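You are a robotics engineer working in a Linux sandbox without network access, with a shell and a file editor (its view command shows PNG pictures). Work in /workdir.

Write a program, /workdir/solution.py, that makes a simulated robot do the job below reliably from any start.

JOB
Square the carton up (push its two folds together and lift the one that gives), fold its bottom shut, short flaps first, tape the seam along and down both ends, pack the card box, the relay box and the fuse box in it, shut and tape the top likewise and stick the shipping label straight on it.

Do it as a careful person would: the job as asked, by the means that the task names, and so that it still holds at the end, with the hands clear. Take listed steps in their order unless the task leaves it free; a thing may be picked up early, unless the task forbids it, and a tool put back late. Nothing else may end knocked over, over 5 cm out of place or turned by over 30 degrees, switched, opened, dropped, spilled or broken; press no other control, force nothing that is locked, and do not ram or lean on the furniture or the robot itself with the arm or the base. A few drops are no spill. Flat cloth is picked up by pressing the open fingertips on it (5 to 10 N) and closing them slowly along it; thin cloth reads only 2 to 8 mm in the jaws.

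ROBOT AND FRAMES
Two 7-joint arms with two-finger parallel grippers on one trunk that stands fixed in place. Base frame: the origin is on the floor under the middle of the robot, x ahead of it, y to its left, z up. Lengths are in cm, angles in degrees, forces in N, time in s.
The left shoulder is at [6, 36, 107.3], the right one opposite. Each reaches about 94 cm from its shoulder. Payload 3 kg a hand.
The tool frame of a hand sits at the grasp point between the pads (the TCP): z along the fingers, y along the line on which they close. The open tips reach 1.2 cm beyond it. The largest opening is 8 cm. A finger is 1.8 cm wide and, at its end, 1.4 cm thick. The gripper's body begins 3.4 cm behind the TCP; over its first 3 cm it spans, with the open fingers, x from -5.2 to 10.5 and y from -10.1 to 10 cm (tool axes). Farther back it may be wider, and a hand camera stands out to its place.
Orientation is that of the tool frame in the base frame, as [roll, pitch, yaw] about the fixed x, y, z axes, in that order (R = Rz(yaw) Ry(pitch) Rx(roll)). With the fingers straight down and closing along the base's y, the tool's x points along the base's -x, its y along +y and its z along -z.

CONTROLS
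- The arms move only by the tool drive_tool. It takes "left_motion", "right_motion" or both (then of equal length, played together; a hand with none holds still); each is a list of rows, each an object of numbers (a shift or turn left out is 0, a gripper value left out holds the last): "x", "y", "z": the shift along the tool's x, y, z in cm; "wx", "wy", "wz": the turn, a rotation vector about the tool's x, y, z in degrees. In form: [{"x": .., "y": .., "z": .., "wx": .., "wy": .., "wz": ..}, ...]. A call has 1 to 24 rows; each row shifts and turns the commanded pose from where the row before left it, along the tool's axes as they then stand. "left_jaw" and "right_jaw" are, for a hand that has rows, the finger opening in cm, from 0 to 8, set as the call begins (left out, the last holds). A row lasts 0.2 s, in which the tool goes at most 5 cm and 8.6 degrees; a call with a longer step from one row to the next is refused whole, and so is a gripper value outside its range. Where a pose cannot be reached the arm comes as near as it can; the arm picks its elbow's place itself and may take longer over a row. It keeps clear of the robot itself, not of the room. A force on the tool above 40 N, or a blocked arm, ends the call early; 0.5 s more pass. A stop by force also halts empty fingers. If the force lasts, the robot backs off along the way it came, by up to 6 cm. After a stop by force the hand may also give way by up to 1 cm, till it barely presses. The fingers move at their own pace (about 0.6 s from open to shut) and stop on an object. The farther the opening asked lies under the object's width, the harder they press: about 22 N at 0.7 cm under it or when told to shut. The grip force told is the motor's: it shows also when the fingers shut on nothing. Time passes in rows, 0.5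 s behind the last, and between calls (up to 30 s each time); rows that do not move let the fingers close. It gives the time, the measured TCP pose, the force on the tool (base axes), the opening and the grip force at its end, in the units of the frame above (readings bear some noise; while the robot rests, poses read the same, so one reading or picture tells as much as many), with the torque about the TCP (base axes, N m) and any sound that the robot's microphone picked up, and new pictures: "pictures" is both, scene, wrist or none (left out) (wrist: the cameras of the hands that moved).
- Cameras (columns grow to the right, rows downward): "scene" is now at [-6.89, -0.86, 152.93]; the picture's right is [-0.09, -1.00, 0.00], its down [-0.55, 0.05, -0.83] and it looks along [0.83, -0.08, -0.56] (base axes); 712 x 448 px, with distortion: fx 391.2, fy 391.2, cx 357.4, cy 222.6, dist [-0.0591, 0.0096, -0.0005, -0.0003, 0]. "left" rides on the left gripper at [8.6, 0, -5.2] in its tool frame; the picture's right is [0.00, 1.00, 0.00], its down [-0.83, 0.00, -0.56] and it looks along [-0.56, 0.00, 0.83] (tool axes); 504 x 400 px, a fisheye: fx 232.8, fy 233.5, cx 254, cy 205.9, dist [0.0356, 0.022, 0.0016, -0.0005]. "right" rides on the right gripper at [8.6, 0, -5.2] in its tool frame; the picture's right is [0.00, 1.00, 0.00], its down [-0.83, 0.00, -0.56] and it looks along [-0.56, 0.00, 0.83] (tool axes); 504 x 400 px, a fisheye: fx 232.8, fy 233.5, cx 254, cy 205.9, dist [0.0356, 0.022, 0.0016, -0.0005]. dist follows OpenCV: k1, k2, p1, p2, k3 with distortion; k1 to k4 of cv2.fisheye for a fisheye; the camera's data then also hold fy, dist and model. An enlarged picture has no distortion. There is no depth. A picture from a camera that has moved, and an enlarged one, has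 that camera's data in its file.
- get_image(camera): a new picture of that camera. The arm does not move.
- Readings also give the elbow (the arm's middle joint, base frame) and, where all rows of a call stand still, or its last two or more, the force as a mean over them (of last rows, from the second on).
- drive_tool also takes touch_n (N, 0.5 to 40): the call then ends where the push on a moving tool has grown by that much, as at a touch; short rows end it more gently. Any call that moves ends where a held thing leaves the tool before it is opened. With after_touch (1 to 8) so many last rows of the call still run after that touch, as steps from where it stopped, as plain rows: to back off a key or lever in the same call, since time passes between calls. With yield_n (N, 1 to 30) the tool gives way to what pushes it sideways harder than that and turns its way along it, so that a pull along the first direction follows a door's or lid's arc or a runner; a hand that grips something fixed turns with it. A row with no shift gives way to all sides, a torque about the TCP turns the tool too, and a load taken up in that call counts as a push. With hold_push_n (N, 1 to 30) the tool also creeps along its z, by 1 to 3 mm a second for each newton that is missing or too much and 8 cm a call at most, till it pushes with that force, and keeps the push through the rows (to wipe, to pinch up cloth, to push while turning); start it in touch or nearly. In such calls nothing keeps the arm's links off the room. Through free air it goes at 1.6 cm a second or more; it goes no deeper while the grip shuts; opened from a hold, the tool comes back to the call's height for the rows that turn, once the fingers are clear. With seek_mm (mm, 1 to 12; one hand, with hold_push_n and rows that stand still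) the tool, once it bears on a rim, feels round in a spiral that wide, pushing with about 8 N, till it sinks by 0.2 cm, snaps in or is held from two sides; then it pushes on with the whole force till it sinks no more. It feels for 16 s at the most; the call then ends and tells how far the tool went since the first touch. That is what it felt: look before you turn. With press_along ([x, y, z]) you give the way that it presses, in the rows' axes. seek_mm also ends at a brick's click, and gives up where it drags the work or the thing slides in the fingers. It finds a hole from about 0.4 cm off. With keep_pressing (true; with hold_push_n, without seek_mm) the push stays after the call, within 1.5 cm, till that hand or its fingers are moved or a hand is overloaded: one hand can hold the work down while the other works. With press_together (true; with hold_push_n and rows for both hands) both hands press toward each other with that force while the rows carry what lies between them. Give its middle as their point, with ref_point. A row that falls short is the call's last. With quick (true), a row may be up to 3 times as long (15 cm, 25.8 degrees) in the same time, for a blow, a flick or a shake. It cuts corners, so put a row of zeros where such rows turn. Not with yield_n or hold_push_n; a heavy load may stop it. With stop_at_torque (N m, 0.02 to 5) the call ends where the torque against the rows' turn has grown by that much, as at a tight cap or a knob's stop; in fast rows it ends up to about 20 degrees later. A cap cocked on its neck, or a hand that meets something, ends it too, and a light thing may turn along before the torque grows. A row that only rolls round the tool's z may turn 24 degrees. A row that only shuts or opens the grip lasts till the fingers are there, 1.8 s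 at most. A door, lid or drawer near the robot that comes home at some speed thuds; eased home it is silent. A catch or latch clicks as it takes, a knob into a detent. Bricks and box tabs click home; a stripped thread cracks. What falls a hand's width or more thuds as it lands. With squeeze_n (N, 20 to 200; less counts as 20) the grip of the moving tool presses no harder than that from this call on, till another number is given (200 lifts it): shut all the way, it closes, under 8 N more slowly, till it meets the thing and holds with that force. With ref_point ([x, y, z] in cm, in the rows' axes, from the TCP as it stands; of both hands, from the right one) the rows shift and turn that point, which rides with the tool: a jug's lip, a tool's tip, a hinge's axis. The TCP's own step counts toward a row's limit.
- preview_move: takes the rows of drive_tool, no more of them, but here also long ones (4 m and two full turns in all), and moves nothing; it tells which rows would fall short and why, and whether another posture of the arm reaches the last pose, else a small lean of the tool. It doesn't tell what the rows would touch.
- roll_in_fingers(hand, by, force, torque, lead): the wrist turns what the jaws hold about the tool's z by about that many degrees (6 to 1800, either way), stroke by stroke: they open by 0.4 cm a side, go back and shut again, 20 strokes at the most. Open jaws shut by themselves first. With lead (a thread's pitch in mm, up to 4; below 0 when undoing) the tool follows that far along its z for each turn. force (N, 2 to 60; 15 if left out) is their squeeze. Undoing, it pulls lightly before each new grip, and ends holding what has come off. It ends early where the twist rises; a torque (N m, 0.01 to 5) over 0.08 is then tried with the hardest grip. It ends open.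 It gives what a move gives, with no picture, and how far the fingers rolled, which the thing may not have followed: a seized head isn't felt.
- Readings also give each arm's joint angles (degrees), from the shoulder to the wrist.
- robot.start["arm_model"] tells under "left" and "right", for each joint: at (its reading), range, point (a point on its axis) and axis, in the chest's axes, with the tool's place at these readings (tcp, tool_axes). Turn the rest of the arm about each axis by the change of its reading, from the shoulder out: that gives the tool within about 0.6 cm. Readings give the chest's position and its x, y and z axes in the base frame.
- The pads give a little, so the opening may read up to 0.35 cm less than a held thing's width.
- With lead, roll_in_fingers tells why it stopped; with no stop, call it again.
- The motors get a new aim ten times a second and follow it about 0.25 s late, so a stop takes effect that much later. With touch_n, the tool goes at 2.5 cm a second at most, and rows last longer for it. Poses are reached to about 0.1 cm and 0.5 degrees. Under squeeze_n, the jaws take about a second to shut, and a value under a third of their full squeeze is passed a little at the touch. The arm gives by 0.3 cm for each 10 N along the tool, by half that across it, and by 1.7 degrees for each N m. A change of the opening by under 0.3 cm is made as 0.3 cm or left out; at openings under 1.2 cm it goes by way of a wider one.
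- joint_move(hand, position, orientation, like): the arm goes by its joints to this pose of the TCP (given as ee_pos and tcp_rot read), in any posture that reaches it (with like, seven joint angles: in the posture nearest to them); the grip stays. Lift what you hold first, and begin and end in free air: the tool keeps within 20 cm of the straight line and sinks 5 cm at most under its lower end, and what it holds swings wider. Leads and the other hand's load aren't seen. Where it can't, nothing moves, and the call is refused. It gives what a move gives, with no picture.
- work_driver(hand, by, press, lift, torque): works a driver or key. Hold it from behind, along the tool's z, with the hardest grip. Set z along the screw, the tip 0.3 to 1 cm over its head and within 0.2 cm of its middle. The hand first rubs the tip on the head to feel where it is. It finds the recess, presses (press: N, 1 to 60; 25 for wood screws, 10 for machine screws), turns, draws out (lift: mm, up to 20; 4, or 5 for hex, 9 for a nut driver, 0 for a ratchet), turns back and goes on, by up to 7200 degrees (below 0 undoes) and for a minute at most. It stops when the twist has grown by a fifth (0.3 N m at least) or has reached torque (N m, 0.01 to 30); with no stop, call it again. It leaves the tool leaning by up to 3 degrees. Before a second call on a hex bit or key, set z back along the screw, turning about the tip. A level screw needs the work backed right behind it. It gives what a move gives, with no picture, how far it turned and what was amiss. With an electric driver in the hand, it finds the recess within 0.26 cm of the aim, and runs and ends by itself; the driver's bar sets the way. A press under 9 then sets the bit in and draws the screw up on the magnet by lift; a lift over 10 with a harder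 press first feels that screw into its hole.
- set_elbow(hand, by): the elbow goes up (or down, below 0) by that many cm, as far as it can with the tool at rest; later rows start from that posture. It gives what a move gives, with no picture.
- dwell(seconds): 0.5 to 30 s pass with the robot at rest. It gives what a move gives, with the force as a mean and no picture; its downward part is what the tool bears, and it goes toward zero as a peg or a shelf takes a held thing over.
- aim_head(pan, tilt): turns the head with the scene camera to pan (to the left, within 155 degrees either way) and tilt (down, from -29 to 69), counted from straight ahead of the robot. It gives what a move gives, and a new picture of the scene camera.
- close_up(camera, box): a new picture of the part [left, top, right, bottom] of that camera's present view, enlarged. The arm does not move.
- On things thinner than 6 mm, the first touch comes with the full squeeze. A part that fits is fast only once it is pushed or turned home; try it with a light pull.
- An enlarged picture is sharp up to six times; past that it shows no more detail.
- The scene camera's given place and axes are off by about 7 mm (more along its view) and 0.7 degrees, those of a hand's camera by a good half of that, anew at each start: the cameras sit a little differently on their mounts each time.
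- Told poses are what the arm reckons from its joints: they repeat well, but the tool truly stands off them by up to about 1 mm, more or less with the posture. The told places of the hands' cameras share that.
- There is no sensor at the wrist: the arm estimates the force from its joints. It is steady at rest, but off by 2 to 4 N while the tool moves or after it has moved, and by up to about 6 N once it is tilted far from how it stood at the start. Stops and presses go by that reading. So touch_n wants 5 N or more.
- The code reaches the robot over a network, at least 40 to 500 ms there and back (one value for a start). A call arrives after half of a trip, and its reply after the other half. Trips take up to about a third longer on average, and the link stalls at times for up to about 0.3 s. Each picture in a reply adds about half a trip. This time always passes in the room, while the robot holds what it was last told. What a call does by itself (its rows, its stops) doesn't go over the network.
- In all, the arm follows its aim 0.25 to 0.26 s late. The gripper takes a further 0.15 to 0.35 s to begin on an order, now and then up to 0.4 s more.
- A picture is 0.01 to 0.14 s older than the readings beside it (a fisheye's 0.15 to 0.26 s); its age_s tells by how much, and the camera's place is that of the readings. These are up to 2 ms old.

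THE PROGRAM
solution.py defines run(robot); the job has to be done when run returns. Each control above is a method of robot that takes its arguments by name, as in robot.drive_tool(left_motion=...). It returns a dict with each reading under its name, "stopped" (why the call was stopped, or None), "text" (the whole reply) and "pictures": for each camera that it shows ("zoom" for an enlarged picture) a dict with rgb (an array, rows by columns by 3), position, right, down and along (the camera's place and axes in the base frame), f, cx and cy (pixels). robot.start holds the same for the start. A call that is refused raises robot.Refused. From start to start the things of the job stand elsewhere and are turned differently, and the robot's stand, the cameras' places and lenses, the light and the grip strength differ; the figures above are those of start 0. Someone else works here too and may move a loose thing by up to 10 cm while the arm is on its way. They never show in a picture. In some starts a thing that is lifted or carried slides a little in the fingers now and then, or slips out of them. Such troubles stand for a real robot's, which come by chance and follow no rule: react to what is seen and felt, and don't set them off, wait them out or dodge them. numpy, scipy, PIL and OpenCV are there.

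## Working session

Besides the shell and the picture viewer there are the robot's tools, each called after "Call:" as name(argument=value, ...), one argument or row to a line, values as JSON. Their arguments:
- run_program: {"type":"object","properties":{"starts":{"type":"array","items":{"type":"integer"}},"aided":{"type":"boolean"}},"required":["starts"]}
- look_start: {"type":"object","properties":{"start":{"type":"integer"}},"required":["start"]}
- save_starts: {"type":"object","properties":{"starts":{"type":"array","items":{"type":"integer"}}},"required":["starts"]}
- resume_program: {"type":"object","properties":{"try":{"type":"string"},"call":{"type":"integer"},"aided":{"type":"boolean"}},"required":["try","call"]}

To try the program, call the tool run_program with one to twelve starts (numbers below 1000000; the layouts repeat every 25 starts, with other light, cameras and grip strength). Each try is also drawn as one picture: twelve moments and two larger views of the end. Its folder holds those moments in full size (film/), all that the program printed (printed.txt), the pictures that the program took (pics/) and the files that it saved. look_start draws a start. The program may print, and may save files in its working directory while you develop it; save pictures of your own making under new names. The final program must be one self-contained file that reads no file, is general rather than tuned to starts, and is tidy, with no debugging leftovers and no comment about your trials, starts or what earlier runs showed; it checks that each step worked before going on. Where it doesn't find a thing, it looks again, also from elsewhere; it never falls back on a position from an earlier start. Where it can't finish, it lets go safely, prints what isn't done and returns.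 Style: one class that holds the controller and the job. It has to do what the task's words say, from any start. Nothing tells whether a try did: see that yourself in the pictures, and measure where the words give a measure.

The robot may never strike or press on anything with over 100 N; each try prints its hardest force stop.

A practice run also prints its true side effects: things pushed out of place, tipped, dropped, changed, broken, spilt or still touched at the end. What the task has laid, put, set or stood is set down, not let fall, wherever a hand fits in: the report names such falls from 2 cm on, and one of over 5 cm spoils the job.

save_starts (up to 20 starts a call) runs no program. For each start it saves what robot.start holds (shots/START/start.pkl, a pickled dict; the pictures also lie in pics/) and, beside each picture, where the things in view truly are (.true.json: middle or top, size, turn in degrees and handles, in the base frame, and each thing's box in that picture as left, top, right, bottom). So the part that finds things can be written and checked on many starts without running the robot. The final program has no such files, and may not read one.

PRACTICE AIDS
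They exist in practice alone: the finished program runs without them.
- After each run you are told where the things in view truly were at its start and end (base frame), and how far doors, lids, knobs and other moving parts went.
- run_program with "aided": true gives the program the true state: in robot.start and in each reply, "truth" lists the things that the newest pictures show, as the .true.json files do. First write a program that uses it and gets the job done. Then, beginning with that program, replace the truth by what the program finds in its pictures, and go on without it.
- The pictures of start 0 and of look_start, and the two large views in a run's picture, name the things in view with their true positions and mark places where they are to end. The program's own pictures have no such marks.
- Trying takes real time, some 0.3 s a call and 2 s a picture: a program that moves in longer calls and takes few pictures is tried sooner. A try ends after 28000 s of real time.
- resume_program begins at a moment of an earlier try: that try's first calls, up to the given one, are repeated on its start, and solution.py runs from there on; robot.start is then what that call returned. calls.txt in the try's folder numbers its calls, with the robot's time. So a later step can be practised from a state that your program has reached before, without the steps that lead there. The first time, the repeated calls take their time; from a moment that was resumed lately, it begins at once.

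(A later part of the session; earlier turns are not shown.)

View /workdir/runs/145_start158/film.png

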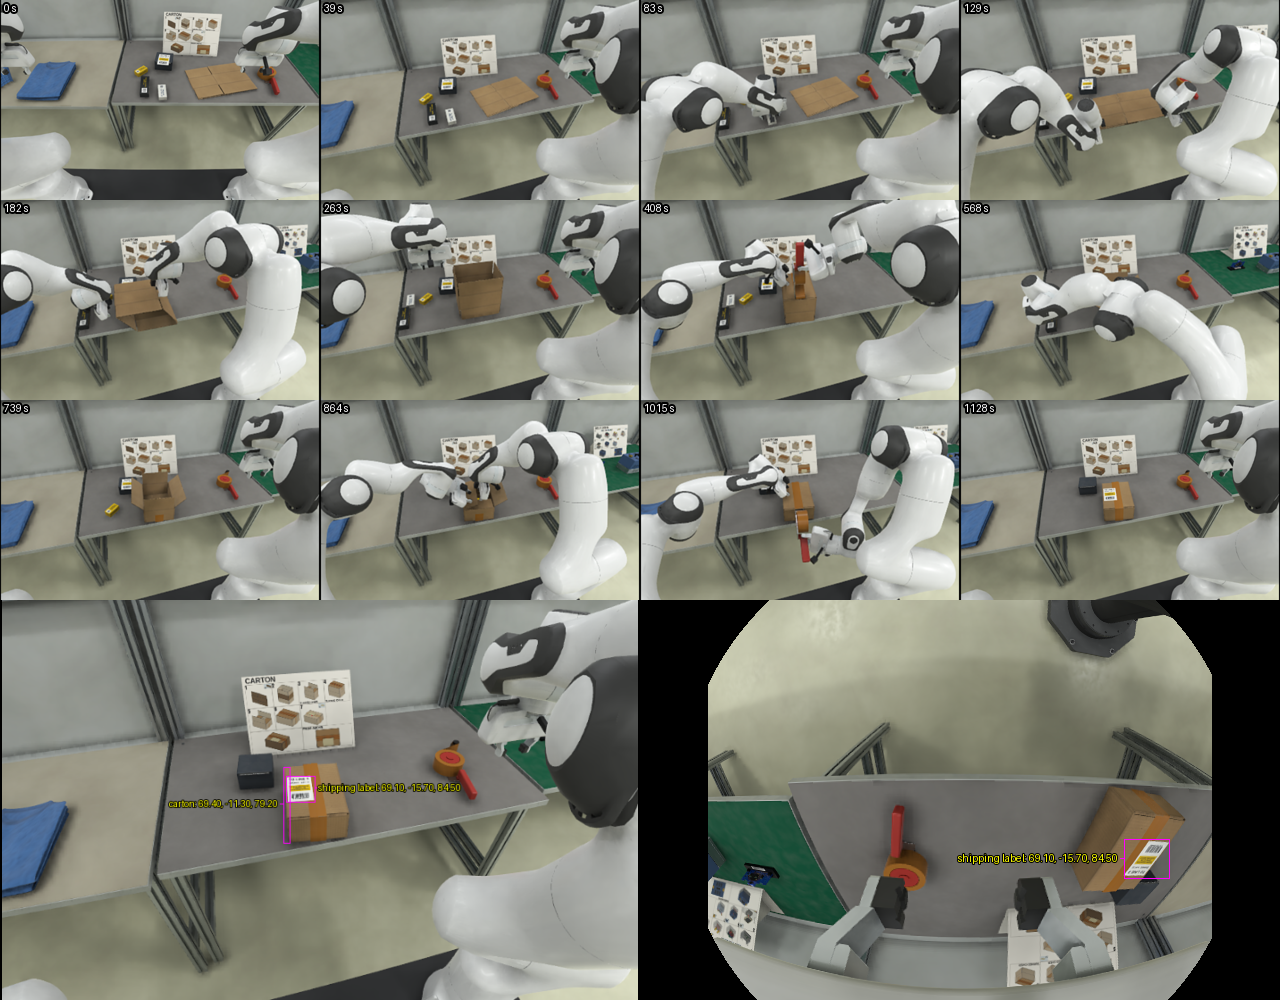

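```bash
cd /workdir && python3 -m py_compile solution.py && echo compiles; grep -n -E "open\(|pickle|truth|np\.load|imread|imwrite|\.save\(|start ?[0-9]+|TODO|DEBUG|trial" solution.py | head; grep -n -E "^(class|def|import|from) " solution.py; grep -n "print(" solution.py; for d in runs/143_start* runs/145_start*; do cmp -s solution.py $d/solution.py || echo differs $d; echo "$d: $(grep -c 'left the tool' $d/printed.txt) slips, $(grep -c 'passed its limit' $d/printed.txt) force stops, $(tail -1 $d/printed.txt)"; done
```

```text
compiles
547:        def misses(trial):
548:            models, rows = shapes(trial), []
550:                eye, axes = eye_of(view, mounts_of(trial))
554:        def costs(trial):
555:            miss = misses(trial) / (0.25 * reach)
556:            return np.concatenate([0.5 * np.sign(miss) * np.sqrt(np.log1p(miss ** 2)), (trial - start) / slack])
837:        pose, share = refine(views, self.mounts, lambda trial: self.shapes(name, trial), guess,
848:            pose, score = search(view, self.mounts, lambda trial: self.shapes(name, trial), zone, yaws, self.bulk(name))
928:        pose, _ = max((search(view, self.mounts, lambda trial: self.shapes('carton', trial), zone, yaws)
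930:        numbers, share = refine(views, mounts, lambda trial: self.shapes('carton', trial[12:]),
7:import itertools
8:import math
10:import cv2
11:import numpy as np
12:from scipy.optimize import least_squares
13:from scipy.spatial.transform import Rotation
51:def vec(*values):
55:def unit(v):
59:def sin(angle):
63:def cos(angle):
67:def rx(a):
71:def ry(a):
75:def rz(a):
79:def wrap(angle, period=360):
83:def turn_between(a, b):
88:def turned(axes, turn):
92:def cuboid(centre, half, axes=np.eye(3)):
97:def disc(centre, radius, half_height, slabs=8):
102:def placed(parts, position, axes):
108:def grown(parts, margin):
112:def on_table(parts, pose, z=TABLE):
116:def within(frame, pose):
121:def moved(frame, x=0.0, y=0.0, yaw=0.0):
125:def raised(pose, by):
129:def backed(pose, by):
133:def between(a, b, share):
137:def gap(parts, others):
146:def pierced(parts, eye, points):
157:def edge_points(parts, spacing):
172:def points_of(parts, number, place):
176:def skeleton(parts):
182:def carton_parts(corner=90.0, upper=(0, 0, 0, 0), lower=(0, 0, 0, 0)):
203:def lying_carton(pose, corner):
209:def standing_carton(pose, rim, corner, flaps):
215:def sheet_parts(size, pose, z):
219:def feeder_parts(label_pose):
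225:def gun_parts(place, axes):
235:def hand_parts(pose, opening):
247:def leaning(hand, tilt):
252:def tip_at(point, axes, edge=0.0):
257:def at_fold(hand, x, inward, z, tilt=8.0, roll=0.0):
263:def beside(hand, x, y, z, tilt):
268:def on_flap(hand, rim, angle, tilt, x, radius):
275:def sideways(hand, middle, roll, half, droop=0.0):
282:def clamping(hand, rim, inward, from_above=False):
289:def box_grasps(size, firm):
299:def on_handle(along=HANDLE[0]):
304:def gun_grasp(place, axes, centre, back, heading, pitch, flip, side, lean=0):
312:def gun_grasp_options(axes, part):
328:def taping(x, z, lean, twist=0.0, slid=0.0):
337:def pinching(heading, z, pitch, back=0.0):
343:def dab(x, y, z, tilt=0):
348:def from_shoulder(hand, place):
352:def bearing(hand, place):
357:def wrist_angle(hand, pose):
363:def usual_posture(hand, pose):
370:def stretch(hand, pose):
376:def forearm_parts(hand, pose):
385:def drawn_in(hand, pose):
392:def reachable(hand, pose, most=1.0):
398:def ramp(x, low, high):
402:def likeness(rgb, colour):
421:def eye_of(view, mounts):
427:def pixels(view, mounts, points):
446:def colours_at(view, mounts, points):
452:def floor_plan(corner, counts, step):
457:def table_grey(view, mounts, cast=None):
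473:def search(view, mounts, shapes, zone, yaws, hidden=()):
501:def outline(view, mounts, parts, colour, reach, hidden=()):
533:def refine(views, mounts, shapes, start, slack, reaches, hidden=()):
563:def guess_gun(views, mounts, low, high):
601:class Packer:
1792:def run(robot):
1768:            print(f'Trouble: {trouble}')
1772:            print(f'The hands are not clear: {trouble}')
1789:        print('Not done: ' + ', '.join(what for what, _ in steps) if steps else 'The job is done.')
runs/143_start136: 3 slips, 0 force stops, The job is done.
runs/143_start137: 0 slips, 0 force stops, The job is done.
runs/143_start138: 0 slips, 0 force stops, The job is done.
runs/143_start139: 0 slips, 0 force stops, The job is done.
runs/143_start140: 0 slips, 0 force stops, The job is done.
runs/143_start141: 2 slips, 0 force stops, The job is done.
runs/143_start142: 0 slips, 0 force stops, The job is done.
runs/143_start143: 0 slips, 0 force stops, The job is done.
runs/143_start144: 0 slips, 0 force stops, The job is done.
runs/143_start145: 1 slips, 0 force stops, The job is done.
runs/143_start146: 0 slips, 0 force stops, The job is done.
runs/143_start147: 1 slips, 0 force stops, The job is done.
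runs/145_start148: 0 slips, 0 force stops, The job is done.
runs/145_start149: 0 slips, 0 force stops, The job is done.
runs/145_start150: 0 slips, 0 force stops, The job is done.
runs/145_start151: 1 slips, 0 force stops, The job is done.
runs/145_start152: 0 slips, 0 force stops, The job is done.
runs/145_start153: 0 slips, 0 force stops, The job is done.
runs/145_start154: 0 slips, 0 force stops, The job is done.
runs/145_start155: 0 slips, 0 force stops, The job is done.
runs/145_start156: 1 slips, 0 force stops, The job is done.
runs/145_start157: 1 slips, 0 force stops, The job is done.
runs/145_start158: 3 slips, 1 force stops, The job is done.
runs/145_start159: 0 slips, 0 force stops, The job is done.
```

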